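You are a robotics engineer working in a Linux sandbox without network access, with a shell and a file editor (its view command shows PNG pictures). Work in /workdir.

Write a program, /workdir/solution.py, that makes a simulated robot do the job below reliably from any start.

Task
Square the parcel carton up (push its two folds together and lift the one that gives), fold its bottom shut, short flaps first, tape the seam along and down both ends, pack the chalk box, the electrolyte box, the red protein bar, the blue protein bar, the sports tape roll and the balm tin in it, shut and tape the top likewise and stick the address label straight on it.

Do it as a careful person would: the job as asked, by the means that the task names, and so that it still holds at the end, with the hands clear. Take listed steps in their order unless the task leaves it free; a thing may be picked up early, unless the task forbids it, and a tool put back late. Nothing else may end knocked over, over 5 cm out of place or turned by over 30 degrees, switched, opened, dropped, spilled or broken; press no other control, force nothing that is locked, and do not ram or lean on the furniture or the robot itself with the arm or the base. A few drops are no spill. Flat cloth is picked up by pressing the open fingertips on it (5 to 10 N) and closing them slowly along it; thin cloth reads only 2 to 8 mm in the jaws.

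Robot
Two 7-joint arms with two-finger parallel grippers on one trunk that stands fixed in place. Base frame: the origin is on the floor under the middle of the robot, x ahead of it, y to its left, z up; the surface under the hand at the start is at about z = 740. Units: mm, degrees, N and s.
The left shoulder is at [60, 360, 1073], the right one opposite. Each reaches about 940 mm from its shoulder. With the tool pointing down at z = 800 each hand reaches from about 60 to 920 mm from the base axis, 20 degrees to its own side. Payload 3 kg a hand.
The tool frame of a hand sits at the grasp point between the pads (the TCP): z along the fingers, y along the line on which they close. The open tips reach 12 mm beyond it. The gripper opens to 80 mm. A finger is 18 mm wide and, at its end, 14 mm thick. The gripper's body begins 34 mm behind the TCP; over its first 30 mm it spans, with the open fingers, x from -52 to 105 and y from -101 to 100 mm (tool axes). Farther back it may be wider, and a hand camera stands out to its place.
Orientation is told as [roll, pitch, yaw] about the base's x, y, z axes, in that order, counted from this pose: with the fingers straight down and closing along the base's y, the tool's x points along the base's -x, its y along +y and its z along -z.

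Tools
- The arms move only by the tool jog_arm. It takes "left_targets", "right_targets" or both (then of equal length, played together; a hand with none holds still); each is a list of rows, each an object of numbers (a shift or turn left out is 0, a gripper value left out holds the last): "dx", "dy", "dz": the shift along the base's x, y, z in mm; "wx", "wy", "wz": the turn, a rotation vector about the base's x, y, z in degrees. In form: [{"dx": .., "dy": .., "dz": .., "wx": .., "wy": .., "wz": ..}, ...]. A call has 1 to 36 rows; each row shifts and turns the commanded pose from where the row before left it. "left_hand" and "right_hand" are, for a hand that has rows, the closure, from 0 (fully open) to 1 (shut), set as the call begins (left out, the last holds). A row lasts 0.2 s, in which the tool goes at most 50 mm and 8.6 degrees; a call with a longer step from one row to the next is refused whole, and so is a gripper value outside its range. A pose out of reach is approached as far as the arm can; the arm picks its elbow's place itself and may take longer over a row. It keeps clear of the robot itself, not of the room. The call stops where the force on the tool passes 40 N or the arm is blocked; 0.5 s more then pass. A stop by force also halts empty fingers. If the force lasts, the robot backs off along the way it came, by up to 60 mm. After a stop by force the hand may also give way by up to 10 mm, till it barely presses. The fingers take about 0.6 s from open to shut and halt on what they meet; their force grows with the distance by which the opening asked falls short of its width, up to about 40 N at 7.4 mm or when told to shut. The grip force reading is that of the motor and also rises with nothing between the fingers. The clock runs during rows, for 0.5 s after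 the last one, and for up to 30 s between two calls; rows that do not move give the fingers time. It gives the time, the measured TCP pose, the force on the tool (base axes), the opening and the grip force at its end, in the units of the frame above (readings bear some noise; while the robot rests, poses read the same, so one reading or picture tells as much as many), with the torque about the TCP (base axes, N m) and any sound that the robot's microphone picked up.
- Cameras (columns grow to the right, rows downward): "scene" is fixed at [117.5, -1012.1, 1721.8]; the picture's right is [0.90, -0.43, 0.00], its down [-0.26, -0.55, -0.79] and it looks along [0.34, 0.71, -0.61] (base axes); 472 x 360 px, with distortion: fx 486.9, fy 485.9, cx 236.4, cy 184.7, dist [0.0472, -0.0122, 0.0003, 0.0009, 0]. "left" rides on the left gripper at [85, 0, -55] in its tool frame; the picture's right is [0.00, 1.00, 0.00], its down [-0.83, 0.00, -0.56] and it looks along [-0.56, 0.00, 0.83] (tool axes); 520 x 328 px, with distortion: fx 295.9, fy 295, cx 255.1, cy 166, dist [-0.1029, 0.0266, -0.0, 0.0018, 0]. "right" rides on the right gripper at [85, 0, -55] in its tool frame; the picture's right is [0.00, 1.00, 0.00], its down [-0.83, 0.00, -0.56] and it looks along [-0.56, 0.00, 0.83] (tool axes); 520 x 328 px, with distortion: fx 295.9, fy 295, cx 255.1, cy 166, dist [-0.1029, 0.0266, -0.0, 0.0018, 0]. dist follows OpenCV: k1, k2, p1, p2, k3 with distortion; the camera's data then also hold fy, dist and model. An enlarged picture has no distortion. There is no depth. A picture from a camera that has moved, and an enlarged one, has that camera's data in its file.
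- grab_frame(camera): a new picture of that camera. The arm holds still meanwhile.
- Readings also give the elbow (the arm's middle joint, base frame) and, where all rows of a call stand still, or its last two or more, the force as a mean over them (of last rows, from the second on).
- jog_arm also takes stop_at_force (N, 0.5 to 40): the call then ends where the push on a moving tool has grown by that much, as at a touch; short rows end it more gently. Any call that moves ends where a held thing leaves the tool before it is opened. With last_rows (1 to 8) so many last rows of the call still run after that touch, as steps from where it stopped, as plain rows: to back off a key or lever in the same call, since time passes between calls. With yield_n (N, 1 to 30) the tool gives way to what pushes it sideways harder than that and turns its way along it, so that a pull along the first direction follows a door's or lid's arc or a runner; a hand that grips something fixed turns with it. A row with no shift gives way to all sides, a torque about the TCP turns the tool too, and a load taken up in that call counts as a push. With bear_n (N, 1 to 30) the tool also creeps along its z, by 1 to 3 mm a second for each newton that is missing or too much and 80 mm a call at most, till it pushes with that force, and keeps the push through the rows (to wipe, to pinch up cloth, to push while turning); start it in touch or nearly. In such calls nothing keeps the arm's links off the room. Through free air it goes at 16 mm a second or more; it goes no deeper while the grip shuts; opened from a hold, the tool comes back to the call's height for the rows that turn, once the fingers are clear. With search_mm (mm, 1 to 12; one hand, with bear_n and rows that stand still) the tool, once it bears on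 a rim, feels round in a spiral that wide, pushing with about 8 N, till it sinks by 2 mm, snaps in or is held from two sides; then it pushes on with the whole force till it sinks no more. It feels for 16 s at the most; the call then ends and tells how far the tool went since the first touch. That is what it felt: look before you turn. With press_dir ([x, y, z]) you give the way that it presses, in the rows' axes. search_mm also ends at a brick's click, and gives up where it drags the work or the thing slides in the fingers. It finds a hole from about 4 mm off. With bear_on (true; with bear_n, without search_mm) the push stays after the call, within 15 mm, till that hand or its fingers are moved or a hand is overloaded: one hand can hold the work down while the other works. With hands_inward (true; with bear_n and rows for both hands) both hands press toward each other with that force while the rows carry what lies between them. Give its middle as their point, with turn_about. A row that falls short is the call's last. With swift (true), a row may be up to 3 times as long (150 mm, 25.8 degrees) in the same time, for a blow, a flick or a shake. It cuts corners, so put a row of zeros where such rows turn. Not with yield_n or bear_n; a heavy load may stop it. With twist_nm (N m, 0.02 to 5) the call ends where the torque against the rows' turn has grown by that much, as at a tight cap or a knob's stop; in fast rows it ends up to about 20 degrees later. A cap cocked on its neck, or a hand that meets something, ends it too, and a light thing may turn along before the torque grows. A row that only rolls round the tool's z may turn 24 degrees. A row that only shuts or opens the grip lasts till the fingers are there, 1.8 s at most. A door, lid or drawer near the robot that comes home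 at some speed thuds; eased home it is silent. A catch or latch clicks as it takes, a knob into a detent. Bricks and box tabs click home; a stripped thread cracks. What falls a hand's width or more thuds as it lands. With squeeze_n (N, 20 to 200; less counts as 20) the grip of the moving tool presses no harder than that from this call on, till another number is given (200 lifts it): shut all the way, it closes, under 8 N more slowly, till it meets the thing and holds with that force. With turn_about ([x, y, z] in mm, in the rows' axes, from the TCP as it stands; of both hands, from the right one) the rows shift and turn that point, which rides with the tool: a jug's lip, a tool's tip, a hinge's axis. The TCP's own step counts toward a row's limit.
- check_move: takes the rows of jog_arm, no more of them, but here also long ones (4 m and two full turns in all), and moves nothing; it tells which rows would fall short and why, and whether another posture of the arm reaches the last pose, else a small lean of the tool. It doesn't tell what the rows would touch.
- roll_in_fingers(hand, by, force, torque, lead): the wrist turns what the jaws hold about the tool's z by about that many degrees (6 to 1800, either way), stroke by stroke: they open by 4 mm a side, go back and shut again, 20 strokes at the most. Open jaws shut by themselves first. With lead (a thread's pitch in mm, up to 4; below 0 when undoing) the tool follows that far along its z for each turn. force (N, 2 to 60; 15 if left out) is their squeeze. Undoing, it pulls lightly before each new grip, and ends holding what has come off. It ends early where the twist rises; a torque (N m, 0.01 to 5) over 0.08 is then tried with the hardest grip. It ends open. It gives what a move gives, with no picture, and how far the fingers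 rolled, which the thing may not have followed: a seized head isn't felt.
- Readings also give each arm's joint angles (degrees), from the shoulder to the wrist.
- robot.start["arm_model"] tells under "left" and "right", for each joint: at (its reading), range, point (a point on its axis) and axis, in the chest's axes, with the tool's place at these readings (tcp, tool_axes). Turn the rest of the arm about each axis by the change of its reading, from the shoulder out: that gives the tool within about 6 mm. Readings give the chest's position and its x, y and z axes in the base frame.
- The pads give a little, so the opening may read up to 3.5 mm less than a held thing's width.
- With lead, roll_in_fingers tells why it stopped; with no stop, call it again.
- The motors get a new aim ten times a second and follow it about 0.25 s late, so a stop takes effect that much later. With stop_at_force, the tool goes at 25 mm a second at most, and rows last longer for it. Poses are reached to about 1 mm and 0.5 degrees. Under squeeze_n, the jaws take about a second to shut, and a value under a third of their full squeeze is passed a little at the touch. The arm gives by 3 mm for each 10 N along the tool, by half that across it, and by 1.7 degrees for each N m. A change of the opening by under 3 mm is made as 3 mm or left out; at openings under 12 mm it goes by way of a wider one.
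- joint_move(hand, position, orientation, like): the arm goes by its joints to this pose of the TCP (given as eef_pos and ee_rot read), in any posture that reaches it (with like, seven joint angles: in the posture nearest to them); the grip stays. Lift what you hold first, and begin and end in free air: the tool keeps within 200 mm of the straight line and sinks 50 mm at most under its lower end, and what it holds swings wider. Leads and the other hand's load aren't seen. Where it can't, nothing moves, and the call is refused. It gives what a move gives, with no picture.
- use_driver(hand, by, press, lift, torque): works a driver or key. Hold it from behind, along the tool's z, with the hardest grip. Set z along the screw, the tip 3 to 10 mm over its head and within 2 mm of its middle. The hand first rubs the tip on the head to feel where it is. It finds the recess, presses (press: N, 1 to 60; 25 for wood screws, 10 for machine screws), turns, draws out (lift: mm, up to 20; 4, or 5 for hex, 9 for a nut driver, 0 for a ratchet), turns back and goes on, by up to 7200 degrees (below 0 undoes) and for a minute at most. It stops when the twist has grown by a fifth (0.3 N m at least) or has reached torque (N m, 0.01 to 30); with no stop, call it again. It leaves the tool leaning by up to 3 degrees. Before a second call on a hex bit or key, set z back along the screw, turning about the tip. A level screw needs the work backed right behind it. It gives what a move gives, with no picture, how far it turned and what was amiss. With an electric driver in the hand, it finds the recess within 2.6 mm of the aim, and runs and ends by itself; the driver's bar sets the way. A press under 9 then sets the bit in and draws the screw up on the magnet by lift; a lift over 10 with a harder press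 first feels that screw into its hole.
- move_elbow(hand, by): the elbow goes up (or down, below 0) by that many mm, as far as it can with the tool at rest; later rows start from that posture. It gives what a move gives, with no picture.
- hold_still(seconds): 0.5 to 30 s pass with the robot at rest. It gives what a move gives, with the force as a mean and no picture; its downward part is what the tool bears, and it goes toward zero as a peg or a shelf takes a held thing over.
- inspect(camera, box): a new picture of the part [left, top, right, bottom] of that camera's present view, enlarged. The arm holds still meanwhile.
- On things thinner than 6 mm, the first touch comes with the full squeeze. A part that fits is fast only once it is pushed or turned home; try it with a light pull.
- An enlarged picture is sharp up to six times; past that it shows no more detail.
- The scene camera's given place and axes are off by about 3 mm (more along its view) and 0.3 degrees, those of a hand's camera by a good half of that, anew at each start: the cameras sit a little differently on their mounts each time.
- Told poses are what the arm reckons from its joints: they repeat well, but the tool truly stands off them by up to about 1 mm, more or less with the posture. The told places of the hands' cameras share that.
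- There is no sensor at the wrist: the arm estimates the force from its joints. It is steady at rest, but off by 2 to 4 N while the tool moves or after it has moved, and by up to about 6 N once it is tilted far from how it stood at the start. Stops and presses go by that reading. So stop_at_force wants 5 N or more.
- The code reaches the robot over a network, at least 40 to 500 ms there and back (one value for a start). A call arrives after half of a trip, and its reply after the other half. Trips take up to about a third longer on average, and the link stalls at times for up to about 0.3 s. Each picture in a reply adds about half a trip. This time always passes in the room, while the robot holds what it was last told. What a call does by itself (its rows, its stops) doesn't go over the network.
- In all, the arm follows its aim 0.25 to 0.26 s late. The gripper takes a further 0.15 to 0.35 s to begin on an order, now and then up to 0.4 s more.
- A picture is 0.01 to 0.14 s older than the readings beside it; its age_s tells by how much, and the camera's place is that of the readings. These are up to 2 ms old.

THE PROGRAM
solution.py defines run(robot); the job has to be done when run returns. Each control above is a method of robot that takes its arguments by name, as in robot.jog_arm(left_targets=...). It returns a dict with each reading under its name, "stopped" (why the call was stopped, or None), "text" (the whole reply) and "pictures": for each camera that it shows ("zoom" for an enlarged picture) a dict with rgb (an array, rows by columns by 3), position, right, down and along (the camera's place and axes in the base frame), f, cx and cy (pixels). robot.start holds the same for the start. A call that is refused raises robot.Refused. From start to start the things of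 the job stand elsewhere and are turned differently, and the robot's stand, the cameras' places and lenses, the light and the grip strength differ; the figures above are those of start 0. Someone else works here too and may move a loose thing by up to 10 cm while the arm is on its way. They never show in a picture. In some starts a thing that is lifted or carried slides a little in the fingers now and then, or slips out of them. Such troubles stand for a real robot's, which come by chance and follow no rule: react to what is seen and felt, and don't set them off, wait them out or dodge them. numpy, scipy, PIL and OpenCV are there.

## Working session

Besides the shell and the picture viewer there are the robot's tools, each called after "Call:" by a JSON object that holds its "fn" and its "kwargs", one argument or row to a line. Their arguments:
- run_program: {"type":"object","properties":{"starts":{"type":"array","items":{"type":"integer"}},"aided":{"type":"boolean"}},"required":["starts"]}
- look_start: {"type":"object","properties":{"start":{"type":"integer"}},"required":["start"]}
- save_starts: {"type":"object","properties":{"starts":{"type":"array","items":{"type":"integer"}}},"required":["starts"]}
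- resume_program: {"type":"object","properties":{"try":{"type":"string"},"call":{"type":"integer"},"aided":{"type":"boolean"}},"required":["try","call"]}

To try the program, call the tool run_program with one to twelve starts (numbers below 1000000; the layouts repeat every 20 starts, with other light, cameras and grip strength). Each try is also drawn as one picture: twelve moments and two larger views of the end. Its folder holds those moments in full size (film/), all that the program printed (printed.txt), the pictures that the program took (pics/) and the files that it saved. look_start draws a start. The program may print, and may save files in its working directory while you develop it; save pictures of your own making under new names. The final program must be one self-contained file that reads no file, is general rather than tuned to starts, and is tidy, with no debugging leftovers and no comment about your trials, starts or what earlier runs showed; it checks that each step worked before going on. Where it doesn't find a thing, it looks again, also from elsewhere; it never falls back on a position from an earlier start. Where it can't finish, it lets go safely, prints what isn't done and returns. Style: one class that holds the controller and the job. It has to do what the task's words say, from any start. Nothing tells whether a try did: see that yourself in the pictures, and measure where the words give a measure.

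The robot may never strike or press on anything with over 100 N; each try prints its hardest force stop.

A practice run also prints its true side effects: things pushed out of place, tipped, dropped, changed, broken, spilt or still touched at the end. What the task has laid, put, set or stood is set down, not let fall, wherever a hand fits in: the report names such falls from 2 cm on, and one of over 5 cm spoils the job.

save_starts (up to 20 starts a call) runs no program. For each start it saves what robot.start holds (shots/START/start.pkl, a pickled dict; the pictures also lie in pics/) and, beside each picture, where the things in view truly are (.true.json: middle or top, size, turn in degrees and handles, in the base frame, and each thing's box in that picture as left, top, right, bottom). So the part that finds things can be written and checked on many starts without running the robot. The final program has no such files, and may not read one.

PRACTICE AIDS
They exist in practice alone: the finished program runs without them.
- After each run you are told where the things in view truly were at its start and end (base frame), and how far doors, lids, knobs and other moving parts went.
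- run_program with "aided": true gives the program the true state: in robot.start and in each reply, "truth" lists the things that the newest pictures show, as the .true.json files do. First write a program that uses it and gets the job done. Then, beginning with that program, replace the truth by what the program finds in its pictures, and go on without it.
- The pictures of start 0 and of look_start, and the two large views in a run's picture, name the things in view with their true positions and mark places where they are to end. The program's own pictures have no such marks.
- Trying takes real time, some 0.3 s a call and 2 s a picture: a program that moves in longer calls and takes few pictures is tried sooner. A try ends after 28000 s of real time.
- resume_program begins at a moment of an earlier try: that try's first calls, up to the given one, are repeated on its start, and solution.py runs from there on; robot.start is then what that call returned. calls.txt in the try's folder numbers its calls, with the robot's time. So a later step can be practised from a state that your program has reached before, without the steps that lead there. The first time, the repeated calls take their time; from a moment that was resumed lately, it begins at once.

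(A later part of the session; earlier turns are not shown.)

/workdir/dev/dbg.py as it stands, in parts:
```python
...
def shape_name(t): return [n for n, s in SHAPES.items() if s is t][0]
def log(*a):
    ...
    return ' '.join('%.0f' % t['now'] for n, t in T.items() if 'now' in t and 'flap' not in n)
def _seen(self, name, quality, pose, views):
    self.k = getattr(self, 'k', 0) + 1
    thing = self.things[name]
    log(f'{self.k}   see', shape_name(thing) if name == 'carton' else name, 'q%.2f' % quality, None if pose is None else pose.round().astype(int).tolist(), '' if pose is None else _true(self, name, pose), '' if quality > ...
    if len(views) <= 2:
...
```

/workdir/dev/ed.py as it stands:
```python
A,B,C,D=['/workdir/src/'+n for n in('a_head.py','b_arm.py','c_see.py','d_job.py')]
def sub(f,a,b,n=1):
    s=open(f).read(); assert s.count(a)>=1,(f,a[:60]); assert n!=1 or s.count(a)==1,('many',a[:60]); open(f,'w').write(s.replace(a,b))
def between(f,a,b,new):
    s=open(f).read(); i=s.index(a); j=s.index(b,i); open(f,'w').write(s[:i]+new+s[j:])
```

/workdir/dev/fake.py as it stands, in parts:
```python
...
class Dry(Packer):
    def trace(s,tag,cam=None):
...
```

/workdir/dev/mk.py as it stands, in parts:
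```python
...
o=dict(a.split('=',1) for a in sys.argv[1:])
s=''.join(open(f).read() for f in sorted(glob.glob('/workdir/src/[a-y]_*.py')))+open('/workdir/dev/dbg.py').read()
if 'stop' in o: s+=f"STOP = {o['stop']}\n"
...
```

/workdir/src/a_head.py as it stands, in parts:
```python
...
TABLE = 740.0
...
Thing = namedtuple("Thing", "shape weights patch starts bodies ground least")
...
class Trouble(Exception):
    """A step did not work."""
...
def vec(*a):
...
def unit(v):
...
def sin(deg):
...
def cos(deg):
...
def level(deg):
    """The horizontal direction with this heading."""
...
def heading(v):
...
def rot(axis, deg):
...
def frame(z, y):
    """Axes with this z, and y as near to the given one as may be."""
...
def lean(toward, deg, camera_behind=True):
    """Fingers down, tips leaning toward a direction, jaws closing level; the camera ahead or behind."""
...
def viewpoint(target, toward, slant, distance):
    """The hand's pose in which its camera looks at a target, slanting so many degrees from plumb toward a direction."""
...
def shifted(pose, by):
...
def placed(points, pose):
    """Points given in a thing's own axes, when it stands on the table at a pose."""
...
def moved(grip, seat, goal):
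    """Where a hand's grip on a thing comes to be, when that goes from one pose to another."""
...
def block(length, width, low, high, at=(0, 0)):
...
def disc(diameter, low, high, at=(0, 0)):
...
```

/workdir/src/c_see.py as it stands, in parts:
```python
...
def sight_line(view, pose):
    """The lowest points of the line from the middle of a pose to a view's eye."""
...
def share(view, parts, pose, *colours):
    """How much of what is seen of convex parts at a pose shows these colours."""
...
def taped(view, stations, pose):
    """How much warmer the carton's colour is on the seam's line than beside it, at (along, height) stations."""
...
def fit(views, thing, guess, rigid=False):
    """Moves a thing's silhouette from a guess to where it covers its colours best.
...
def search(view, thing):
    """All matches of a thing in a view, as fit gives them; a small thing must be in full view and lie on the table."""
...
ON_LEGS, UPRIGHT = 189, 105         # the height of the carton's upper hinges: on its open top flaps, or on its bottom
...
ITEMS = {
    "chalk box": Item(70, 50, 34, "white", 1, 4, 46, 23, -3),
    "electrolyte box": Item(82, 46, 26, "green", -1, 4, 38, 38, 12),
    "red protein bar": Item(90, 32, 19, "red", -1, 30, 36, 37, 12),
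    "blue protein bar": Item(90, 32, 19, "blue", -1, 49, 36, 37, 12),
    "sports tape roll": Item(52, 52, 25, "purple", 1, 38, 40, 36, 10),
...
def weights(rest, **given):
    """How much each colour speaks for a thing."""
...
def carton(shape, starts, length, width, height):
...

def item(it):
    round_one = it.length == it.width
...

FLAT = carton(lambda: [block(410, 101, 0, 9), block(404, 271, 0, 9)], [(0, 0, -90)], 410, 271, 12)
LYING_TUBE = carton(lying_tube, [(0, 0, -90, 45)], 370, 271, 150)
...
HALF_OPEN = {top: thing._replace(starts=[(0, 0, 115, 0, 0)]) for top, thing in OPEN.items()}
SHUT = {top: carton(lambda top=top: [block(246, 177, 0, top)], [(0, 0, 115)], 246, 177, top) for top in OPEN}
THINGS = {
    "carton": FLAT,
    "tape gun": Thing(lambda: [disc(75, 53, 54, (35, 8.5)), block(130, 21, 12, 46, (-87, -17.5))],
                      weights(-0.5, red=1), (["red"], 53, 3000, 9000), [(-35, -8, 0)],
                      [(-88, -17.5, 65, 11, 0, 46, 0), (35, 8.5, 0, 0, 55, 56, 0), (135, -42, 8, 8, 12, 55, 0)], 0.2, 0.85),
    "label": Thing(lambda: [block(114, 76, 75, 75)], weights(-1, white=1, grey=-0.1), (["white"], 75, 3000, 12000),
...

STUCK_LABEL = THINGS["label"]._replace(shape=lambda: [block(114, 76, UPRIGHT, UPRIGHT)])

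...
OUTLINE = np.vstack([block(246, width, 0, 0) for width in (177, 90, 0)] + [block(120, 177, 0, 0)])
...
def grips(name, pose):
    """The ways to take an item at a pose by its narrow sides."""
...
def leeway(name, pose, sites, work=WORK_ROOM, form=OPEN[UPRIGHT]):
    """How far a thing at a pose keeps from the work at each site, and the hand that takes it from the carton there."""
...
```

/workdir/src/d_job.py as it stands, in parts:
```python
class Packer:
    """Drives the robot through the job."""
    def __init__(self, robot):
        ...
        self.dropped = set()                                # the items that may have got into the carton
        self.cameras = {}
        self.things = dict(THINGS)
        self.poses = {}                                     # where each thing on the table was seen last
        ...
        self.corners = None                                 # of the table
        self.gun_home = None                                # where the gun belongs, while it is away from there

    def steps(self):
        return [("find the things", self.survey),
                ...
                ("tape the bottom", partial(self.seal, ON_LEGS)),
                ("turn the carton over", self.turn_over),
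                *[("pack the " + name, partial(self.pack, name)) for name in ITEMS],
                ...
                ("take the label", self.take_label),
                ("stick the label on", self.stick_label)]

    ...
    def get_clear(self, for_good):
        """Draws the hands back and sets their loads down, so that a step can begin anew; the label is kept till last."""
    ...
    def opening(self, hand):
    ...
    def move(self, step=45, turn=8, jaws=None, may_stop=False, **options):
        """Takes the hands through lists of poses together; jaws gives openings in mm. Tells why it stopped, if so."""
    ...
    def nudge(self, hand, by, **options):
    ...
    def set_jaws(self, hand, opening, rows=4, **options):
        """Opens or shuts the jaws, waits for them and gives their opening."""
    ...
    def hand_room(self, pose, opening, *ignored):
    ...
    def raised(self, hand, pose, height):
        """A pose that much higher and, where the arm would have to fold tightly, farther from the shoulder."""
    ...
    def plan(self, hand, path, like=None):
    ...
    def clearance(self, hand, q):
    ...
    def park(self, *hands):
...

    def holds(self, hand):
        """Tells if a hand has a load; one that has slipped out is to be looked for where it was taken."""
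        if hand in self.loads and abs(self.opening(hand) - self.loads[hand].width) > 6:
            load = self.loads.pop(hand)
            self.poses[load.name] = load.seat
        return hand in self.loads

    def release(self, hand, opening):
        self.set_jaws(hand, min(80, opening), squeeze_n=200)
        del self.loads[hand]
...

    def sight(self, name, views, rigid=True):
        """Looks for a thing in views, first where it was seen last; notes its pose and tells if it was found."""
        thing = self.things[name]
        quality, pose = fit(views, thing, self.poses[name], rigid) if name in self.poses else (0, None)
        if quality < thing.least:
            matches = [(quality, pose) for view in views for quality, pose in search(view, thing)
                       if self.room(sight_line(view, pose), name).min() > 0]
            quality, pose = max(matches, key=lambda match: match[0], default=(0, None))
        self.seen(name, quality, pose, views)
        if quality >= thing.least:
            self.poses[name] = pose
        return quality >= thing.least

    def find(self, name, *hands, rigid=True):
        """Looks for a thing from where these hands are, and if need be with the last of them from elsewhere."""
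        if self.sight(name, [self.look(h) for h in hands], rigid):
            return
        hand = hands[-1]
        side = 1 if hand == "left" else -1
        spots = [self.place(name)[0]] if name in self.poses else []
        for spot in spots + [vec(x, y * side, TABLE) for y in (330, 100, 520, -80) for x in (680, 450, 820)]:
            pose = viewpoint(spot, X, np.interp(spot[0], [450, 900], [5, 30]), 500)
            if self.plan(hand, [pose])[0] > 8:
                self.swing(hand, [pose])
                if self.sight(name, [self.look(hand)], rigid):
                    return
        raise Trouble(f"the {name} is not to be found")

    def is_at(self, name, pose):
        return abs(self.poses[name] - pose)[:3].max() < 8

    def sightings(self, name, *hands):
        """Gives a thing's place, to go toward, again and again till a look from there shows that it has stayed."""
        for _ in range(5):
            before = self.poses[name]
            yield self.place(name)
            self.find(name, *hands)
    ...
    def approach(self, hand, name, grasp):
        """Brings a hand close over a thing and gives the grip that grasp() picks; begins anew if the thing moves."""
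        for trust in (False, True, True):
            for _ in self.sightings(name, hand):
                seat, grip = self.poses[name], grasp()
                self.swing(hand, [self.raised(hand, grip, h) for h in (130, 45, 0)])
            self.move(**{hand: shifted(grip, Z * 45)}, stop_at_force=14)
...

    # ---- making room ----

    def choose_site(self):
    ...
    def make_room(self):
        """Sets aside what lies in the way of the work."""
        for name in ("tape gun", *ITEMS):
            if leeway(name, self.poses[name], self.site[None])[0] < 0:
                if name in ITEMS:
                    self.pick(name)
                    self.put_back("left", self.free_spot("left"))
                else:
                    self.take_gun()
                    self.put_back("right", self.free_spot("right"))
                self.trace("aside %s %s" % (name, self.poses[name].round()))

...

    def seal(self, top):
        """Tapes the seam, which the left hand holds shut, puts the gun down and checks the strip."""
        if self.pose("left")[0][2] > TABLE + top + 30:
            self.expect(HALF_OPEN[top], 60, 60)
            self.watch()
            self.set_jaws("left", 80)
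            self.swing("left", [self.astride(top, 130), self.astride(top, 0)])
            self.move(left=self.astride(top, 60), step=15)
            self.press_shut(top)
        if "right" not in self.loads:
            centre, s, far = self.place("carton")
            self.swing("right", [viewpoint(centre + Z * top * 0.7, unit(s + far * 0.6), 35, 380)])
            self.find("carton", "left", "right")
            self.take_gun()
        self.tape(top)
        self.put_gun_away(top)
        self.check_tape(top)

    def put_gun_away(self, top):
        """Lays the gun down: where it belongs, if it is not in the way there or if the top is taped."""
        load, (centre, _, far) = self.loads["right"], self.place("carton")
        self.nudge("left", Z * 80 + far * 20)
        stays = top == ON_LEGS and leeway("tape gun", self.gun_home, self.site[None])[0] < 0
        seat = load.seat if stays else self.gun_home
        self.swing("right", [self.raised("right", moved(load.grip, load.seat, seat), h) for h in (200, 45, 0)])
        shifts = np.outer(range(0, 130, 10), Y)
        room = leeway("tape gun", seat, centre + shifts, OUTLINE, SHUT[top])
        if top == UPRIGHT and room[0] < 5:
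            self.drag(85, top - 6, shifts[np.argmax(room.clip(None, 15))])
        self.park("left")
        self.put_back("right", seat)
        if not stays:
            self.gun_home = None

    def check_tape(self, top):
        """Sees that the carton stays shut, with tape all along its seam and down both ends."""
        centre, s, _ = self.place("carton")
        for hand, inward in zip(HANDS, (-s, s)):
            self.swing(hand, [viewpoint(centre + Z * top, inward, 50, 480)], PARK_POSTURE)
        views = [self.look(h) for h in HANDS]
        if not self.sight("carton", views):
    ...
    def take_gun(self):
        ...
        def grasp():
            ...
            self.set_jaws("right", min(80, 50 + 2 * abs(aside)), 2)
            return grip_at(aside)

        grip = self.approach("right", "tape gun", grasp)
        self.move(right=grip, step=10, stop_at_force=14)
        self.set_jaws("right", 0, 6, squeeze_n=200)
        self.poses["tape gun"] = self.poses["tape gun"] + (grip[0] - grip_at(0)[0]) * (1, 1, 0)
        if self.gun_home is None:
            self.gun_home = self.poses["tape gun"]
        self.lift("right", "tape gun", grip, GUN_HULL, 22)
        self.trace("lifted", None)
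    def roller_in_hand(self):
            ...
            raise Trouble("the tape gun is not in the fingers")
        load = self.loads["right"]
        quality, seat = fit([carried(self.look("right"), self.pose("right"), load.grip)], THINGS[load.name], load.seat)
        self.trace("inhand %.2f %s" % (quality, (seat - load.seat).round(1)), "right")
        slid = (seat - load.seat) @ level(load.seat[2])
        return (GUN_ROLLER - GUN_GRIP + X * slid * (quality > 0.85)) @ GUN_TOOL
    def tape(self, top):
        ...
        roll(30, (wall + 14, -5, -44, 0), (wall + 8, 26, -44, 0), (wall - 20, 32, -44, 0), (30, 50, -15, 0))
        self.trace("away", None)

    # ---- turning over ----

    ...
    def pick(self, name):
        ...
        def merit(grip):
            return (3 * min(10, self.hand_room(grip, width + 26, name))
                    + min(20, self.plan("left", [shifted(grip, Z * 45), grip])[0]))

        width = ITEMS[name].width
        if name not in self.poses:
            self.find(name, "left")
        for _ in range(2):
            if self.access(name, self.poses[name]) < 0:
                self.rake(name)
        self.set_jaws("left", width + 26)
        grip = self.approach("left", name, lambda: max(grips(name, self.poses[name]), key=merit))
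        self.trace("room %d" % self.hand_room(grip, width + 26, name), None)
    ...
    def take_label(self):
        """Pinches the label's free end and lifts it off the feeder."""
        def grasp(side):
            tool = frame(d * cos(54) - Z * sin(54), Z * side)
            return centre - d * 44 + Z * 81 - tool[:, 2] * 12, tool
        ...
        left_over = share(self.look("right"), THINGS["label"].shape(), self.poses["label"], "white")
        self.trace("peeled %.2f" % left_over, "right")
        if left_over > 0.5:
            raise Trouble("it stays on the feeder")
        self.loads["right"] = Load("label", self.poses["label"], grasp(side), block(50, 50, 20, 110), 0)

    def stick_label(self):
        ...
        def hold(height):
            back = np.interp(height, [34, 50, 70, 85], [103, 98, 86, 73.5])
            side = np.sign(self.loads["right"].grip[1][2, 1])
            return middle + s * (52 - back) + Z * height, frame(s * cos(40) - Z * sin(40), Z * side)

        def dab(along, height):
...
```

```bash
cd /workdir; cat > /tmp/e1.py <<'E'
exec(open('/workdir/dev/ed.py').read())
# ---- forms
between(C,"def item(it):","FLAT = carton(",'''def item(it, on_edge=False):
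    round_one = it.length == it.width
    part = disc(it.length, 0, it.height) if round_one else block(it.length, it.width, 0, it.height)
    body = (0, 0, it.length / 2, it.height) if round_one else (it.length / 2, it.width / 2, 0, it.height)
    if on_edge:
        part, body = part[:, [0, 2, 1]] + (0, -it.height / 2, it.width / 2), (it.length / 2, it.height / 2, 0, it.width)
    printed = dict(white=0, grey=int(it.colour == "white"), black=0)
    return Thing(lambda: [part], weights(-1, **{**printed, it.colour: 1}), ([it.colour], it.height / 2, 300, 12000),
                 [(0, 0, yaw) for yaw in ((0,) if round_one and not on_edge else (0, 60, 120))],
                 [(0, 0, *body, 0)], 0.6, 0.76 if it.colour == "white" else 0.65)


def around(x, y):
    """Guesses for a thing's pose at any yaw, from a patch that lies at this place on it."""
    return [(*-placed((x, y, 0), (0, 0, yaw))[:2], yaw) for yaw in range(0, 360, 45)]


def fallen_gun(roll, handle, bodies):
    return Thing(lambda: [roll, handle], weights(-0.2, red=1, orange=1, card=0.5, white=0, grey=0, black=0),
                 (["red"], 35, 1200, 9000), around(*handle.mean(0)[:2]), bodies, 0.2, 0.75)


''')
sub(C,'''STUCK_LABEL = THINGS''','''OVERTURNED = fallen_gun(disc(110, 5, 55, (35, -8.5)), block(130, 21, 12, 46, (-87, 17.5)),
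                        [(x, -y, *size) for x, y, *size in THINGS["tape gun"].bodies])
FORMS = {   # how a thing may lie after a fall; the first is the right way
    "tape gun": [THINGS["tape gun"]._replace(starts=around(35, 8.5)), OVERTURNED,
                 fallen_gun(disc(110, -25, 25, (35, 57))[:, [0, 2, 1]], block(130, 34, 12, 36, (-87, 0)),
                            [(35, 0, 55, 28, 0, 105, 0), (0, 0, 155, 28, 0, 60, 0)])],
    **{name: [THINGS[name], item(it, True)] for name, it in ITEMS.items()}}
STUCK_LABEL = THINGS''')

sub(D,'''        self.cameras = {}
''','''        self.fallen = set()                                 # what has slipped out and has not been seen since
        self.cameras = {}
''')
sub(D,'''while it is away from there
''','''while it is away from there
        self.taped = False                                  # whether a strip is laid and has yet to be checked
''')
sub(D,'''                ("turn the carton over", self.turn_over),''','''                ("keep the room free", self.make_room),
                ("turn the carton over", self.turn_over),''')
sub(D,'''                ("stick the label on", self.stick_label)]''','''                ("stick the label on", self.stick_label),
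                ("put the tape gun back", self.return_gun)]''')
between(D,"    def holds(self, hand):","    def release(",'''    def holds(self, hand):
        """Tells if a hand has a load; one that has slipped out is to be looked for below the hand."""
        if hand in self.loads and abs(self.opening(hand) - self.loads[hand].width) > 6:
            load = self.loads.pop(hand)
            self.poses[load.name] = load.seat + (self.pose(hand)[0] - load.grip[0]) * (1, 1, 0)
            self.fallen.add(load.name)
        return hand in self.loads

''')
between(D,"    def sight(self, name","    def sightings(",'''    def sight(self, name, views, rigid=True):
        """Looks for a thing in views, first where it was seen last; notes its pose and tells if it was found."""
        forms = FORMS[name] if name in self.fallen else [self.things[name]]
        tracked = name in self.poses and name not in self.fallen
        nearby = (*fit(views, forms[0], self.poses[name], rigid), forms[0]) if tracked else (0, None, forms[0])
        matches = [nearby] if nearby[0] >= forms[0].least else [
            (quality, pose, form) for form in forms for view in views for quality, pose in search(view, form)
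            if self.room(sight_line(view, pose), name).min() > 0]
        self.seen(name, matches + [nearby], views)
        matches = [match for match in matches if match[0] >= match[2].least]
        if name in ITEMS and nearby[0] > 0.55 and self.is_at(name, nearby[1]):     # dim in the hand's shadow
            matches.append(nearby)
        if matches:
            _, self.poses[name], self.things[name] = max(matches, key=lambda match: match[0])
            self.fallen.discard(name)
        return bool(matches)

    def find(self, name, *hands, rigid=True):
        """Looks for a thing from where these hands are, and if need be with the last of them from elsewhere."""
        if name not in self.fallen and self.sight(name, [self.look(h) for h in hands], rigid):
            return
        hand = hands[-1]
        side = 1 if hand == "left" else -1
        spots = [self.place(name)[0]] if name in self.poses else []
        for spot in spots + [vec(x, y * side, TABLE) for y in (330, 100, 520, -80) for x in (680, 450, 820)]:
            pose = viewpoint(spot, X, np.interp(spot[0], [450, 900], [5, 30]), 500)
            if self.plan(hand, [pose])[0] > 8:
                self.swing(hand, [pose])
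                if self.sight(name, [self.look(hand)], rigid):
                    return
        raise Trouble(f"the {name} is not to be found")

    def is_at(self, name, pose):
        return abs(self.poses[name] - pose)[:3].max() < 12

''')
sub(D,'''        for name in ("tape gun", *ITEMS):
            if leeway(name''','''        for hand, name in [("right", "tape gun")] + [("left", name) for name in ITEMS]:
            self.recover(hand, name)
            if leeway(name''')
sub(D,'''                    self.pick(name)
                    self.put_back("left", self.free_spot("left"))
                else:
                    self.take_gun()
                    self.put_back("right", self.free_spot("right"))
''','''                    self.pick(name)
                else:
                    self.take_gun()
                self.put_back(hand, self.free_spot(hand))
''')
sub(D,'''    # ---- making room ----
''','''    # ---- after a fall ----

    def recover(self, hand, name):
        """Finds a thing that has slipped out of a hand and, if it has not landed the right way up, turns it back."""
        for _ in range(4):
            if name in self.fallen:
                self.set_jaws(hand, 80)
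                self.find(name, hand)
            if self.things[name].shape is THINGS[name].shape:
                return
            if self.things[name] is OVERTURNED:
                self.flip_gun()
            else:
                self.topple(hand, name)
            self.fallen.add(name)
        raise Trouble(f"the {name} does not come to lie the right way up")

    def topple(self, hand, name):
        """Pushes over a thing that stands on its edge, toward the side that has more room."""
        def stroke(toward, camera_behind):
            start = centre + along * ahead - toward * (width + 22) + Z * (height + 2), lean(toward, 0, camera_behind)
            return [self.raised(hand, start, 130), start, shifted(start, toward * (width + 22 + 0.4 * height))]

        def merit(how):
            landing = placed(np.vstack(self.things[name].shape()) * (1, 1, 0.3), self.poses[name]) + how[0] * height
            return (min(20, self.plan(hand, stroke(*how))[0]) + min(10, self.hand_room(stroke(*how)[1], 0, name))
                    + min(10, self.room(landing, name).min(), (landing[:, :2] - self.corners[0]).min()))

        ahead, _, _, width, _, height, _ = self.things[name].bodies[0]
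        self.set_jaws(hand, 0)
        for centre, along, across in self.sightings(name, hand):
            way = stroke(*max([(side * across, behind) for side in (1, -1) for behind in (True, False)], key=merit))
            self.swing(hand, way)
        self.move(**{hand: shifted(way[1], Z * 50)})
        self.move(**{hand: way[1:]}, step=8, stop_at_force=14)
        self.trace("toppled")
        self.nudge(hand, Z * 45)

    def flip_gun(self):
        """Hangs the overturned gun up by the end of its handle and lays it down again on its other side."""
        def arc(pose, side, behind):
            """The hand's way while the gun pivots in the fingers, from lying at a pose to hanging over its roller."""
            foot, u = placed((153, 17.5 * side, 0), pose), level(pose[2])
            poses = [(foot - u * 288 * cos(a) + Z * (288 * sin(a) + 29 * cos(a)), lean(u, 0, behind))
                     for a in range(0, 91, 10)]
            return poses + [shifted(poses[-1], Z * 25)]

        def way(behind, sense):
            up, down = arc(self.poses["tape gun"], 1, behind), arc(seat, -1, not behind)[::-1]
            turn = (seat[2] - self.poses["tape gun"][2] + 180) % 360 - 360 * sense
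            return up + [((up[-1][0] + down[0][0]) / 2, rot(Z, turn / 2) @ up[-1][1])] + down

        def grasp():
            how[:] = max([(behind, sense) for behind in (True, False) for sense in (0, 1)],
                         key=lambda choice: self.plan("right", way(*choice)[::2])[0])
            return way(*how)[0]

        seat, how = self.poses["tape gun"], []
        self.set_jaws("right", 60)
        grip = self.approach("right", "tape gun", grasp)
        self.move(right=grip, step=10, stop_at_force=14)
        if not 15 < self.set_jaws("right", 0, 7, squeeze_n=20) < 28:
            raise Trouble("the tape gun is not in the fingers")
        self.fallen.add("tape gun")
        poses = way(*how)
        self.move(right=poses[1:11], step=20)
        self.trace("hangs")
        self.move(right=poses[11:13], step=20)
        self.trace("turned")
        self.move(right=poses[13:], step=12)
        self.trace("laid")
        self.set_jaws("right", 60, squeeze_n=200)
        self.nudge("right", Z * 45)

    # ---- making room ----
''')
between(D,"    def seal(self, top):","    def check_tape(",'''    def seal(self, top):
        """Tapes the seam, puts the gun down and checks the strip."""
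        if not self.taped:
            self.recover("right", "tape gun")
            self.hold_shut(top)
            self.take_gun()
            self.tape(top)
            self.taped = True
            self.put_gun_away(top)
        self.taped = False
        self.check_tape(top)

    def hold_shut(self, top):
        """Sees that the left hand holds the long flaps down, and where the carton stands under it."""
        if self.pose("left")[0][2] > TABLE + top + 30:
            self.expect(HALF_OPEN[top], 60, 60)
            self.watch()
            self.set_jaws("left", 80)
            self.swing("left", [self.astride(top, 130), self.astride(top, 0)])
            self.move(left=self.astride(top, 60), step=15)
            self.press_shut(top)
        centre, s, far = self.place("carton")
        self.swing("right", [viewpoint(centre + Z * top * 0.7, unit(s + far * 0.6), 35, 380)])
        self.find("carton", "left", "right")

    def put_gun_away(self, top):
        """Lays the gun down: where it belongs, if it is not in the way there or if the top is taped."""
        load, centre = self.loads["right"], self.place("carton")[0]
        aside = top == ON_LEGS and leeway("tape gun", self.gun_home, self.site[None])[0] < 0
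        seat = self.free_spot("right") if aside else self.gun_home
        self.swing("right", [self.raised("right", moved(load.grip, load.seat, seat), h) for h in (200, 45, 0)])
        shifts = np.outer(range(0, 130, 10), Y)
        room = leeway("tape gun", seat, centre + shifts, OUTLINE, SHUT[top])
        if top == UPRIGHT and room[0] < 5:
            self.drag(85, top - 6, shifts[np.argmax(room.clip(None, 15))])
        self.park("left")
        self.put_back("right", seat)
        if not aside:
            self.gun_home = None

    def return_gun(self):
        if self.gun_home is not None:
            self.take_gun()
            self.put_gun_away(UPRIGHT)

''')
sub(D,'''        self.trace("away", None)
''','''        self.trace("away", None)
        self.nudge("left", Z * 80 + far * 20)
''')
sub(D,'''        grip = self.approach("right", "tape gun", grasp)
        self.move(right=grip, step=10, stop_at_force=14)
        self.set_jaws("right", 0, 6''','''        self.recover("right", "tape gun")
        grip = self.approach("right", "tape gun", grasp)
        self.move(right=grip, step=10, stop_at_force=14)
        self.set_jaws("right", 0, 6''')
sub(D,'''        if name not in self.poses:
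            self.find(name, "left")
        for _ in range(2):''','''        if name not in self.poses:
            self.fallen.add(name)
        self.recover("left", name)
        for _ in range(2):''')
sub(D,'''            return (3 * min(10, self.hand_room(grip, width + 26, name))
''','''            return (3 * min(10, self.hand_room(grip, width + 26, name)) + 2 * grip[1][:, 0] @ self.aim["left"][1][:, 0]
''')
# ---- label
between(D,"        def grasp(side):\n            tool = frame(d * cos(54)","        self.trace(\"peeled",'''        def grasp(side, skew):
            tool = frame(d * cos(54) - Z * sin(54), Z * side) @ rot(Y, skew)
            return centre - d * 44 + Z * 81 - tool[:, 2] * 12, tool

        def way(how):
            return [shifted(grasp(*how), by) for by in (Z * 60 - d * 15, -d * 24, 0, Z * 105)]

        def merit(how):
            return (min(15, self.plan("right", way(how))[0]) + min(10, self.hand_room(way(how)[1], 36, "label"))
                    - abs(how[1]) / 5)

        self.set_jaws("right", 36)
        centre, d, _ = self.place("label")
        how = max([(side, skew) for side in (1, -1) for skew in (0, 20, -20)], key=merit)
        for centre, d, _ in self.sightings("label", "right"):
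            self.swing("right", way(how))
        self.move(right=way(how)[1], step=20)
        self.move(right=way(how)[2], step=8)
        self.set_jaws("right", 0)
        self.trace("label %d %d" % how, "right")
        self.move(right=way(how)[3], step=5)
        left_over = share(self.look("right"), THINGS["label"].shape(), self.poses["label"], "white")
''')
sub(D,'self.poses["label"], grasp(side), block','self.poses["label"], grasp(*how), block')
sub(D,'''            side = np.sign(self.loads["right"].grip[1][2, 1])
            return middle + s * (52 - back) + Z * height, frame(s * cos(40) - Z * sin(40), Z * side)
''','''            load = self.loads["right"]
            tool = rot(far, 54 - 40) @ rot(Z, heading(s) - load.seat[2]) @ load.grip[1]
            return middle + s * (52 - back) + Z * height + 12 * (s * cos(40) - Z * sin(40) - tool[:, 2]), tool
''')
# ---- debug
G='/workdir/dev/dbg.py'
sub(G,'''def _seen(self, name, quality, pose, views):
    self.k = getattr(self, 'k', 0) + 1
    thing = self.things[name]
    log(f'{self.k}   see', shape_name(thing) if name == 'carton' else name,''','''def _seen(self, name, matches, views):
    self.k = getattr(self, 'k', 0) + 1
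    quality, pose, thing = max(matches, key=lambda m: m[0])
    if name in self.fallen:
        log('      forms', *['%.2f' % max([m[0] for m in matches if m[2] is f] + [0]) for f in FORMS[name]], *[(t['centre'], t['yaw'], t['tilt']) for n, t in self.truths.items() if n.endswith(name)])
    log(f'{self.k}   see', shape_name(thing) if name == 'carton' else name,''')
E
python3 /tmp/e1.py; python3 - <<'E'
import glob
for f in sorted(glob.glob('/workdir/src/[a-c]_*.py')): exec(open(f).read())
s=level(117); far=level(27); d=level(-4)
t=frame(d*cos(54)-Z*sin(54),Z); print((rot(far,14)@rot(Z,121)@t).round(3)); print(frame(s*cos(40)-Z*sin(40),Z).round(3))
E
```

```text
[[-0.891 -0.292 -0.348]
 [-0.454  0.573  0.683]
 [-0.     0.766 -0.643]]
[[-0.891 -0.292 -0.348]
 [-0.454  0.573  0.683]
 [ 0.     0.766 -0.643]]
```

```bash
cd /workdir; cat > /tmp/e2.py <<'E'
exec(open('/workdir/dev/ed.py').read())
between(D,"    def flip_gun(self):","    # ---- making room ----",'''    def flip_gun(self):
        """Lifts the overturned gun by the end of its handle, so that it hangs, and lays it down on its other side."""
        def way(behind, sense):
            pose, seat = self.poses["tape gun"], self.gun_seat
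            grip = placed((-135, 17.5, 29), pose), lean(level(pose[2]), 25, behind)
            foot, u = placed((153, -17.5, 0), seat), level(seat[2])
            arc = [(foot - u * 288 * cos(a) + Z * (288 * sin(a) + 29 * cos(a) + max(0, a - 70)), lean(u, 25, not behind))
                   for a in range(90, -1, -15)]
            halfway = level(pose[2] + (seat[2] - pose[2] + 180) % 360 / 2 - 180 * sense)
            hanging = [self.raised("right", grip, 350), shifted(arc[0], Z * 70)]
            return [grip, shifted(grip, Z * 45), hanging[0],
                    ((hanging[0][0] + hanging[1][0]) / 2, lean(halfway, 0, behind)), hanging[1], *arc]

        def grasp():
            how[:] = max([(behind, sense) for behind in (True, False) for sense in (0, 1)],
                         key=lambda choice: self.plan("right", way(*choice))[0])
            return way(*how)

        how = []
        self.set_jaws("right", 60)
        self.move(right=self.approach("right", "tape gun", grasp), step=10, stop_at_force=14)
        if not 15 < self.set_jaws("right", 0, 7, squeeze_n=20) < 28:
            raise Trouble("the tape gun is not in the fingers")
        self.fallen.add("tape gun")
        self.move(right=way(*how)[1:3], step=15)
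        self.trace("hangs")
        self.move(right=way(*how)[3:6], step=20, turn=5)
        self.trace("turned")
        self.move(right=way(*how)[6:], step=12)
        self.trace("laid")
        self.poses["tape gun"] = self.gun_seat
        self.set_jaws("right", 60, squeeze_n=200)
        self.nudge("right", Z * 60)

''')
sub(D,'''        """Brings a hand close over a thing and gives the grip that grasp() picks; begins anew if the thing moves."""''',
'''        """Brings a hand close over a thing and gives its grip; begins anew if the thing moves.

        grasp() picks the grip and the poses that are to follow it.
        """''')
sub(D,'''                seat, grip = self.poses[name], grasp()
                self.swing(hand, [self.raised(hand, grip, h) for h in (130, 45, 0)])''','''                seat, (grip, *onward) = self.poses[name], grasp()
                self.swing(hand, [self.raised(hand, grip, h) for h in (130, 45, 0)] + onward)''')
sub(D,"            return grip_at(aside)\n","            return [grip_at(aside)]\n")
sub(D,"lambda: max(grips(name, self.poses[name]), key=merit))","lambda: [max(grips(name, self.poses[name]), key=merit)])")
sub(D,'''        self.poses["tape gun"] = self.poses["tape gun"] + (grip[0] - grip_at(0)[0]) * (1, 1, 0)
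        if self.gun_home is None:
            self.gun_home = self.poses["tape gun"]
''','''        self.gun_seat = self.poses["tape gun"] = self.poses["tape gun"] + (grip[0] - grip_at(0)[0]) * (1, 1, 0)
        if self.gun_home is None:
            self.gun_home = self.gun_seat
''')
sub(D,'''        self.taped = False                                  # whether''','''        self.gun_seat = None                                # where it was lifted last
        self.taped = False                                  # whether''')
E
python3 /tmp/e2.py; cat > dev/e_drop.py <<'E'

def _drop(self, k):
    rng = np.random.default_rng(int(self.robot.start['right_eef_pos'][0] * 10) + 17 * k)
    load = self.loads['right']; seat = self.gun_home
    g = moved(load.grip, load.seat, seat)
    for _ in range(30):
        R = rot(Z, rng.uniform(-40, 70)) @ rot(X, rng.uniform(-60, 60)) @ rot(Y, rng.uniform(0, 60))
        p = (vec(560, -350, TABLE + rng.uniform(200, 280)), R @ g[1])
        if self.plan('right', [p])[0] > 15 and self.clearance('right', self.plan('right', [p])[1][None])[0] > 0: break
    self.swing('right', [p])
    self.set_jaws('right', 30, 6); self.set_jaws('right', 0, 6); self.holds('right')
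    self.trace('dropped')
    log('   TRUE', [(t['centre'], t['yaw'], t['tilt']) for n, t in self.robot.T.items() if 'gun' in n])
    self.get_clear(False)
def _redo(self):
    self.take_gun(); self.put_back('right', self.gun_home)
def _again(self, k):
    self.take_gun(); _drop(self, k)
def _steps(self):
    return [('survey', self.survey)] + [s for k in range(3) for s in (('drop', partial(_again, self, k)), ('redo', partial(_redo, self)))]
Packer.steps = _steps
E
python3 dev/mk.py extra=dev/e_drop.py set='MAXT=2'
```

```text
(no output)
```

Call:
{"fn": "run_program", "kwargs": {
  "starts": [2,8,10,12],
  "aided": true
}}

```text
start 2: the program ran to its end; ended at 203 s after 161 calls; force stops 0; side effects: parcel gun on the floor; picture: runs/088_start2/film.png
truly, at the start (base frame, mm): parcel carton middle [638.0, 65.0, 742.0], turned -90.0 degrees; chalk box middle [781.0, 230.0, 757.0], turned -137.0 degrees; parcel carton inside top [593.0, 65.0, 828.0], turned -90.0 degrees; electrolyte box middle [664.0, 394.0, 753.0], turned -116.0 degrees; red protein bar middle [500.0, 233.0, 749.0], turned -135.0 degrees; blue protein bar middle [462.0, 345.0, 749.0], turned 85.0 degrees; sports tape roll middle [777.0, 352.0, 752.0], turned -139.0 degrees; balm tin middle [608.0, 276.0, 751.0], turned 174.0 degrees; address label middle [713.0, -465.0, 815.0], turned -90.0 degrees; red tape gun middle [637.0, -306.0, 769.0], turned 2.0 degrees; parcel carton back wall middle [638.0, -105.0, 752.0], turned to 178.0 degrees (shut 90.0, open 0.0); parcel carton back top flap middle [732.0, -105.0, 752.0], turned to 0.0 degrees (shut 90.0, open 0.0); parcel carton back bottom flap middle [544.0, -105.0, 752.0], turned to 0.0 degrees (shut 90.0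, open 0.0); label feeder middle [739.0, -465.0, 777.0], turned -90.0 degrees; parcel carton front top flap middle [732.0, 65.0, 742.0], turned to 0.0 degrees (shut 90.0, open 0.0); parcel carton front bottom flap middle [544.0, 65.0, 742.0], turned to 0.0 degrees (shut 90.0, open 0.0)
truly, at the end (base frame, mm): chalk box middle [781.0, 230.0, 757.0], turned -137.0 degrees; parcel carton inside top [593.0, 65.0, 828.0], turned -90.0 degrees; electrolyte box middle [664.0, 394.0, 753.0], turned -116.0 degrees; red protein bar middle [500.0, 233.0, 749.0], turned -135.0 degrees; blue protein bar middle [462.0, 345.0, 749.0], turned 85.0 degrees; sports tape roll middle [777.0, 352.0, 752.0], turned -139.0 degrees; balm tin middle [608.0, 276.0, 751.0], turned 174.0 degrees; address label middle [713.0, -465.0, 815.0], turned -90.0 degrees; parcel carton left bottom flap middle [548.0, 100.0, 749.0], turned to 0.0 degrees (shut 90.0, open 0.0); parcel carton front bottom flap middle [544.0, 65.0, 742.0], turned to 0.0 degrees (shut 90.0, open 0.0); parcel carton left wall middle [638.0, 100.0, 749.0], turned to 2.0 degrees (shut 90.0, open 0.0); parcel carton back bottom flap middle [544.0, -105.0, 752.0], turned to 0.0 degrees (shut 90.0, open 0.0)
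truly, parts that move: parcel carton back wall turns from 90 (shut) to 0 (open) degrees: 178 at the start, 178 to 178 on the way, 178 at the end; parcel carton back top flap turns from 90 (shut) to 0 (open) degrees: 0 at the start, 0 to 0 on the way, 0 at the end; parcel carton back bottom flap turns from 90 (shut) to 0 (open) degrees: 0 at the start, 0 to 0 on the way, 0 at the end; parcel carton front top flap turns from 90 (shut) to 0 (open) degrees: 0 at the start, 0 to 0 on the way, 0 at the end; parcel carton front bottom flap turns from 90 (shut) to 0 (open) degrees: 0 at the start, 0 to 0 on the way, 0 at the end; parcel carton right wall turns from 90 (shut) to 0 (open) degrees: 2 at the start, 2 to 2 on the way, 2 at the end; parcel carton right bottom flap turns from 90 (shut) to 0 (open) degrees: -0 at the start, -0 to -0 on the way, -0 at the end; parcel carton right top flap turns from 90 (shut) to 0 (open) degrees: -0 at the start, -0 to -0 on the way, -0 at the end
Trouble in trying to redo: the tape gun is not to be found
Trouble in trying to redo: the tape gun is not to be found
Trouble in trying to redo: the tape gun is not to be found

start 8: the program ran to its end; ended at 401 s after 207 calls; force stops 0; side effects: none; picture: runs/088_start8/film.png
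truly, at the start (base frame, mm): parcel carton middle [661.0, 30.0, 742.0], turned -117.0 degrees; chalk box middle [561.0, 460.0, 757.0], turned -175.0 degrees; parcel carton inside top [621.0, 50.0, 828.0], turned -117.0 degrees; electrolyte box middle [722.0, 309.0, 753.0], turned 175.0 degrees; red protein bar middle [549.0, 341.0, 749.0], turned 23.0 degrees; blue protein bar middle [822.0, 171.0, 749.0], turned -81.0 degrees; sports tape roll middle [732.0, 475.0, 752.0], turned 108.0 degrees; balm tin middle [500.0, 251.0, 751.0], turned -15.0 degrees; address label middle [794.0, -465.0, 815.0], turned -93.0 degrees; parcel carton back wall middle [584.0, -121.0, 752.0], turned to 178.0 degrees (shut 90.0, open 0.0); parcel carton back top flap middle [667.0, -164.0, 752.0], turned to 0.0 degrees (shut 90.0, open 0.0); parcel carton right wall middle [568.0, -153.0, 745.0], turned to 2.0 degrees (shut 90.0, open 0.0); parcel carton right top flap middle [648.0, -193.0, 745.0], turned to -0.0 degrees (shut 90.0, open 0.0); parcel carton left bottom flap middle [597.0, 102.0, 749.0], turned to 0.0 degrees (shut 90.0, open 0.0); parcel carton back bottom flap middle [500.0, -79.0, 752.0], turned to 0.0 degrees (shut 90.0, open 0.0); parcel carton right bottom flap middle [488.0, -112.0, 745.0], turned to -0.0 degrees (shut 90.0, open 0.0)
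truly, at the end (base frame, mm): chalk box middle [561.0, 460.0, 757.0], turned -175.0 degrees; parcel carton inside top [614.0, 56.0, 828.0], turned -117.0 degrees; electrolyte box middle [722.0, 309.0, 753.0], turned 175.0 degrees; red protein bar middle [549.0, 341.0, 749.0], turned 23.0 degrees; blue protein bar middle [822.0, 171.0, 749.0], turned -81.0 degrees; sports tape roll middle [732.0, 475.0, 752.0], turned 108.0 degrees; balm tin middle [500.0, 251.0, 751.0], turned -15.0 degrees; address label middle [794.0, -465.0, 815.0], turned -93.0 degrees; red tape gun middle [680.0, -328.0, 769.0], turned 1.0 degrees; parcel carton right top flap middle [642.0, -188.0, 745.0], turned to 0.1 degrees (shut 90.0, open 0.0); parcel carton back top flap middle [661.0, -158.0, 751.0], turned to 0.2 degrees (shut 90.0, open 0.0); label feeder middle [820.0, -467.0, 777.0], turned -93.0 degrees; parcel carton right wall middle [562.0, -148.0, 745.0], turned to 2.0 degrees (shut 90.0, open 0.0); parcel carton back wall middle [578.0, -116.0, 752.0], turned to 178.0 degrees (shut 90.0, open 0.0); parcel carton right bottom flap middle [482.0, -107.0, 745.0], turned to -0.0 degrees (shut 90.0, open 0.0); parcel carton back bottom flap middle [494.0, -74.0, 751.0], turned to 0.4 degrees (shut 90.0, open 0.0)
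truly, parts that move: parcel carton back wall turns from 90 (shut) to 0 (open) degrees: 178 at the start, 178 to 178 on the way, 178 at the end; parcel carton back top flap turns from 90 (shut) to 0 (open) degrees: 0 at the start, -0.9 to 0.4 on the way, 0.2 at the end; parcel carton right wall turns from 90 (shut) to 0 (open) degrees: 2 at the start, 2 to 2 on the way, 2 at the end; parcel carton right top flap turns from 90 (shut) to 0 (open) degrees: -0 at the start, -0 to 1 on the way, 0.1 at the end; parcel carton left bottom flap turns from 90 (shut) to 0 (open) degrees: 0 at the start, -0.3 to 0 on the way, -0.3 at the end; parcel carton back bottom flap turns from 90 (shut) to 0 (open) degrees: 0 at the start, 0 to 0.4 on the way, 0.4 at the end; parcel carton right bottom flap turns from 90 (shut) to 0 (open) degrees: -0 at the start, -0 to 0.3 on the way, -0 at the end; parcel carton front top flap turns from 90 (shut) to 0 (open) degrees: -0 at the start, -0 to 0.7 on the way, 0.7 at the end
The parcel is packed, taped and labelled.

start 10: the program ran to its end; ended at 173 s after 86 calls; force stops 0; side effects: member label is still touched; picture: runs/088_start10/film.png
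truly, at the start (base frame, mm): parcel carton middle [588.0, 15.0, 742.0], turned -90.0 degrees; chalk box middle [784.0, 39.0, 757.0], turned 159.0 degrees; parcel carton inside top [543.0, 15.0, 828.0], turned -90.0 degrees; electrolyte box middle [683.0, 218.0, 753.0], turned -129.0 degrees; red protein bar middle [449.0, 349.0, 749.0], turned 103.0 degrees; blue protein bar middle [548.0, 220.0, 749.0], turned -94.0 degrees; sports tape roll middle [573.0, 413.0, 752.0], turned -169.0 degrees; balm tin middle [742.0, 323.0, 751.0], turned -67.0 degrees; address label middle [663.0, -515.0, 815.0], turned -90.0 degrees; parcel carton back wall middle [588.0, -155.0, 752.0], turned to 178.0 degrees (shut 90.0, open 0.0); parcel carton right wall middle [588.0, -190.0, 745.0], turned to 2.0 degrees (shut 90.0, open 0.0); parcel carton back bottom flap middle [494.0, -155.0, 752.0], turned to 0.0 degrees (shut 90.0, open 0.0); parcel carton right bottom flap middle [498.0, -190.0, 745.0], turned to -0.0 degrees (shut 90.0, open 0.0); parcel carton back top flap middle [682.0, -155.0, 752.0], turned to 0.0 degrees (shut 90.0, open 0.0); parcel carton front bottom flap middle [494.0, 15.0, 742.0], turned to 0.0 degrees (shut 90.0, open 0.0); red tape gun middle [587.0, -356.0, 769.0], turned 2.0 degrees
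truly, at the end (base frame, mm): chalk box middle [784.0, 39.0, 757.0], turned 159.0 degrees; parcel carton inside top [540.0, 23.0, 828.0], turned -90.0 degrees; electrolyte box middle [683.0, 218.0, 753.0], turned -129.0 degrees; red protein bar middle [449.0, 349.0, 749.0], turned 103.0 degrees; blue protein bar middle [548.0, 220.0, 749.0], turned -94.0 degrees; sports tape roll middle [573.0, 413.0, 752.0], turned -169.0 degrees; balm tin middle [742.0, 323.0, 751.0], turned -67.0 degrees; address label middle [663.0, -515.0, 815.0], turned -90.0 degrees; label feeder middle [689.0, -515.0, 777.0], turned -90.0 degrees; red tape gun middle [609.0, -415.0, 769.0], turned 88.0 degrees; parcel carton right wall middle [584.0, -182.0, 745.0], turned to 2.0 degrees (shut 90.0, open 0.0); parcel carton back top flap middle [678.0, -147.0, 751.0], turned to 0.3 degrees (shut 90.0, open 0.0); parcel carton right bottom flap middle [494.0, -182.0, 745.0], turned to 0.1 degrees (shut 90.0, open 0.0); parcel carton back wall middle [584.0, -147.0, 752.0], turned to 178.0 degrees (shut 90.0, open 0.0); parcel carton back bottom flap middle [491.0, -147.0, 752.0], turned to -0.2 degrees (shut 90.0, open 0.0)
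truly, parts that move: parcel carton back wall turns from 90 (shut) to 0 (open) degrees: 178 at the start, 178 to 178 on the way, 178 at the end; parcel carton right wall turns from 90 (shut) to 0 (open) degrees: 2 at the start, 2 to 2 on the way, 2 at the end; parcel carton back bottom flap turns from 90 (shut) to 0 (open) degrees: 0 at the start, -0.2 to 0 on the way, -0.2 at the end; parcel carton right bottom flap turns from 90 (shut) to 0 (open) degrees: -0 at the start, -0 to 0.1 on the way, 0.1 at the end; parcel carton back top flap turns from 90 (shut) to 0 (open) degrees: 0 at the start, 0 to 0.3 on the way, 0.3 at the end; parcel carton front bottom flap turns from 90 (shut) to 0 (open) degrees: 0 at the start, 0 to 0 on the way, 0 at the end; parcel carton right top flap turns from 90 (shut) to 0 (open) degrees: -0 at the start, -0 to 0.1 on the way, 0.1 at the end
Trouble in trying to redo: stopped in row 2 (right hand): the force on the tool changed by as much as was asked; the commanded pose now lies on the row's line, as far along as the tool got
Trouble in trying to redo: stopped in row 2 (right hand): the force on the tool changed by as much as was asked; the commanded pose now lies on the row's line, as far along as the tool got
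Trouble in trying to redo: stopped in row 2 (right hand): the force on the tool changed by as much as was asked; the commanded pose now lies on the row's line, as far along as the tool got

start 12: the program ran to its end; ended at 216 s after 161 calls; force stops 0; side effects: none; picture: runs/088_start12/film.png
truly, at the start (base frame, mm): parcel carton middle [588.0, 37.0, 742.0], turned -81.0 degrees; chalk box middle [737.0, 275.0, 757.0], turned -23.0 degrees; parcel carton inside top [544.0, 29.0, 828.0], turned -81.0 degrees; electrolyte box middle [505.0, 341.0, 753.0], turned -173.0 degrees; red protein bar middle [508.0, 217.0, 749.0], turned 21.0 degrees; blue protein bar middle [616.0, 245.0, 749.0], turned -115.0 degrees; sports tape roll middle [565.0, 428.0, 752.0], turned -73.0 degrees; balm tin middle [877.0, 270.0, 751.0], turned 40.0 degrees; address label middle [777.0, -462.0, 815.0], turned -122.0 degrees; parcel carton back bottom flap middle [523.0, -146.0, 752.0], turned to 0.0 degrees (shut 90.0, open 0.0); parcel carton back wall middle [616.0, -131.0, 752.0], turned to 178.0 degrees (shut 90.0, open 0.0); parcel carton right bottom flap middle [533.0, -180.0, 745.0], turned to -0.0 degrees (shut 90.0, open 0.0); parcel carton right wall middle [621.0, -166.0, 745.0], turned to 2.0 degrees (shut 90.0, open 0.0); parcel carton back top flap middle [708.0, -115.0, 752.0], turned to 0.0 degrees (shut 90.0, open 0.0); parcel carton front bottom flap middle [495.0, 21.0, 742.0], turned to 0.0 degrees (shut 90.0, open 0.0); parcel carton left bottom flap middle [493.0, 57.0, 749.0], turned to 0.0 degrees (shut 90.0, open 0.0)
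truly, at the end (base frame, mm): chalk box middle [737.0, 275.0, 757.0], turned -23.0 degrees; parcel carton inside top [544.0, 28.0, 833.0], turned -80.0 degrees; electrolyte box middle [505.0, 341.0, 753.0], turned -173.0 degrees; red protein bar middle [508.0, 217.0, 749.0], turned 21.0 degrees; blue protein bar middle [616.0, 245.0, 749.0], turned -115.0 degrees; sports tape roll middle [565.0, 428.0, 752.0], turned -73.0 degrees; balm tin middle [877.0, 270.0, 751.0], turned 40.0 degrees; address label middle [777.0, -462.0, 815.0], turned -122.0 degrees; parcel carton left bottom flap middle [493.0, 58.0, 754.0], turned to 0.1 degrees (shut 90.0, open 0.0); parcel carton front bottom flap middle [495.0, 23.0, 746.0], turned to 0.2 degrees (shut 90.0, open 0.0); parcel carton left wall middle [582.0, 73.0, 754.0], turned to 2.0 degrees (shut 90.0, open 0.0); parcel carton left top flap middle [670.0, 88.0, 754.0], turned to 0.2 degrees (shut 90.0, open 0.0)
truly, parts that move: parcel carton back bottom flap turns from 90 (shut) to 0 (open) degrees: 0 at the start, 0 to 0.2 on the way, 0.2 at the end; parcel carton back wall turns from 90 (shut) to 0 (open) degrees: 178 at the start, 178 to 178 on the way, 178 at the end; parcel carton right bottom flap turns from 90 (shut) to 0 (open) degrees: -0 at the start, -0 to 0.1 on the way, 0.1 at the end; parcel carton right wall turns from 90 (shut) to 0 (open) degrees: 2 at the start, 2 to 2 on the way, 2 at the end; parcel carton back top flap turns from 90 (shut) to 0 (open) degrees: 0 at the start, 0 to 0.1 on the way, 0.1 at the end; parcel carton front bottom flap turns from 90 (shut) to 0 (open) degrees: 0 at the start, 0 to 0.2 on the way, 0.2 at the end; parcel carton left bottom flap turns from 90 (shut) to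 0 (open) degrees: 0 at the start, 0 to 0.1 on the way, 0.1 at the end; parcel carton left wall turns from 90 (shut) to 0 (open) degrees: 2 at the start, 2 to 2 on the way, 2 at the end
Trouble in trying to redo: the tape gun is not to be found
Trouble in trying to redo: the tape gun is not to be found
Trouble in trying to redo: the tape gun is not to be found
```

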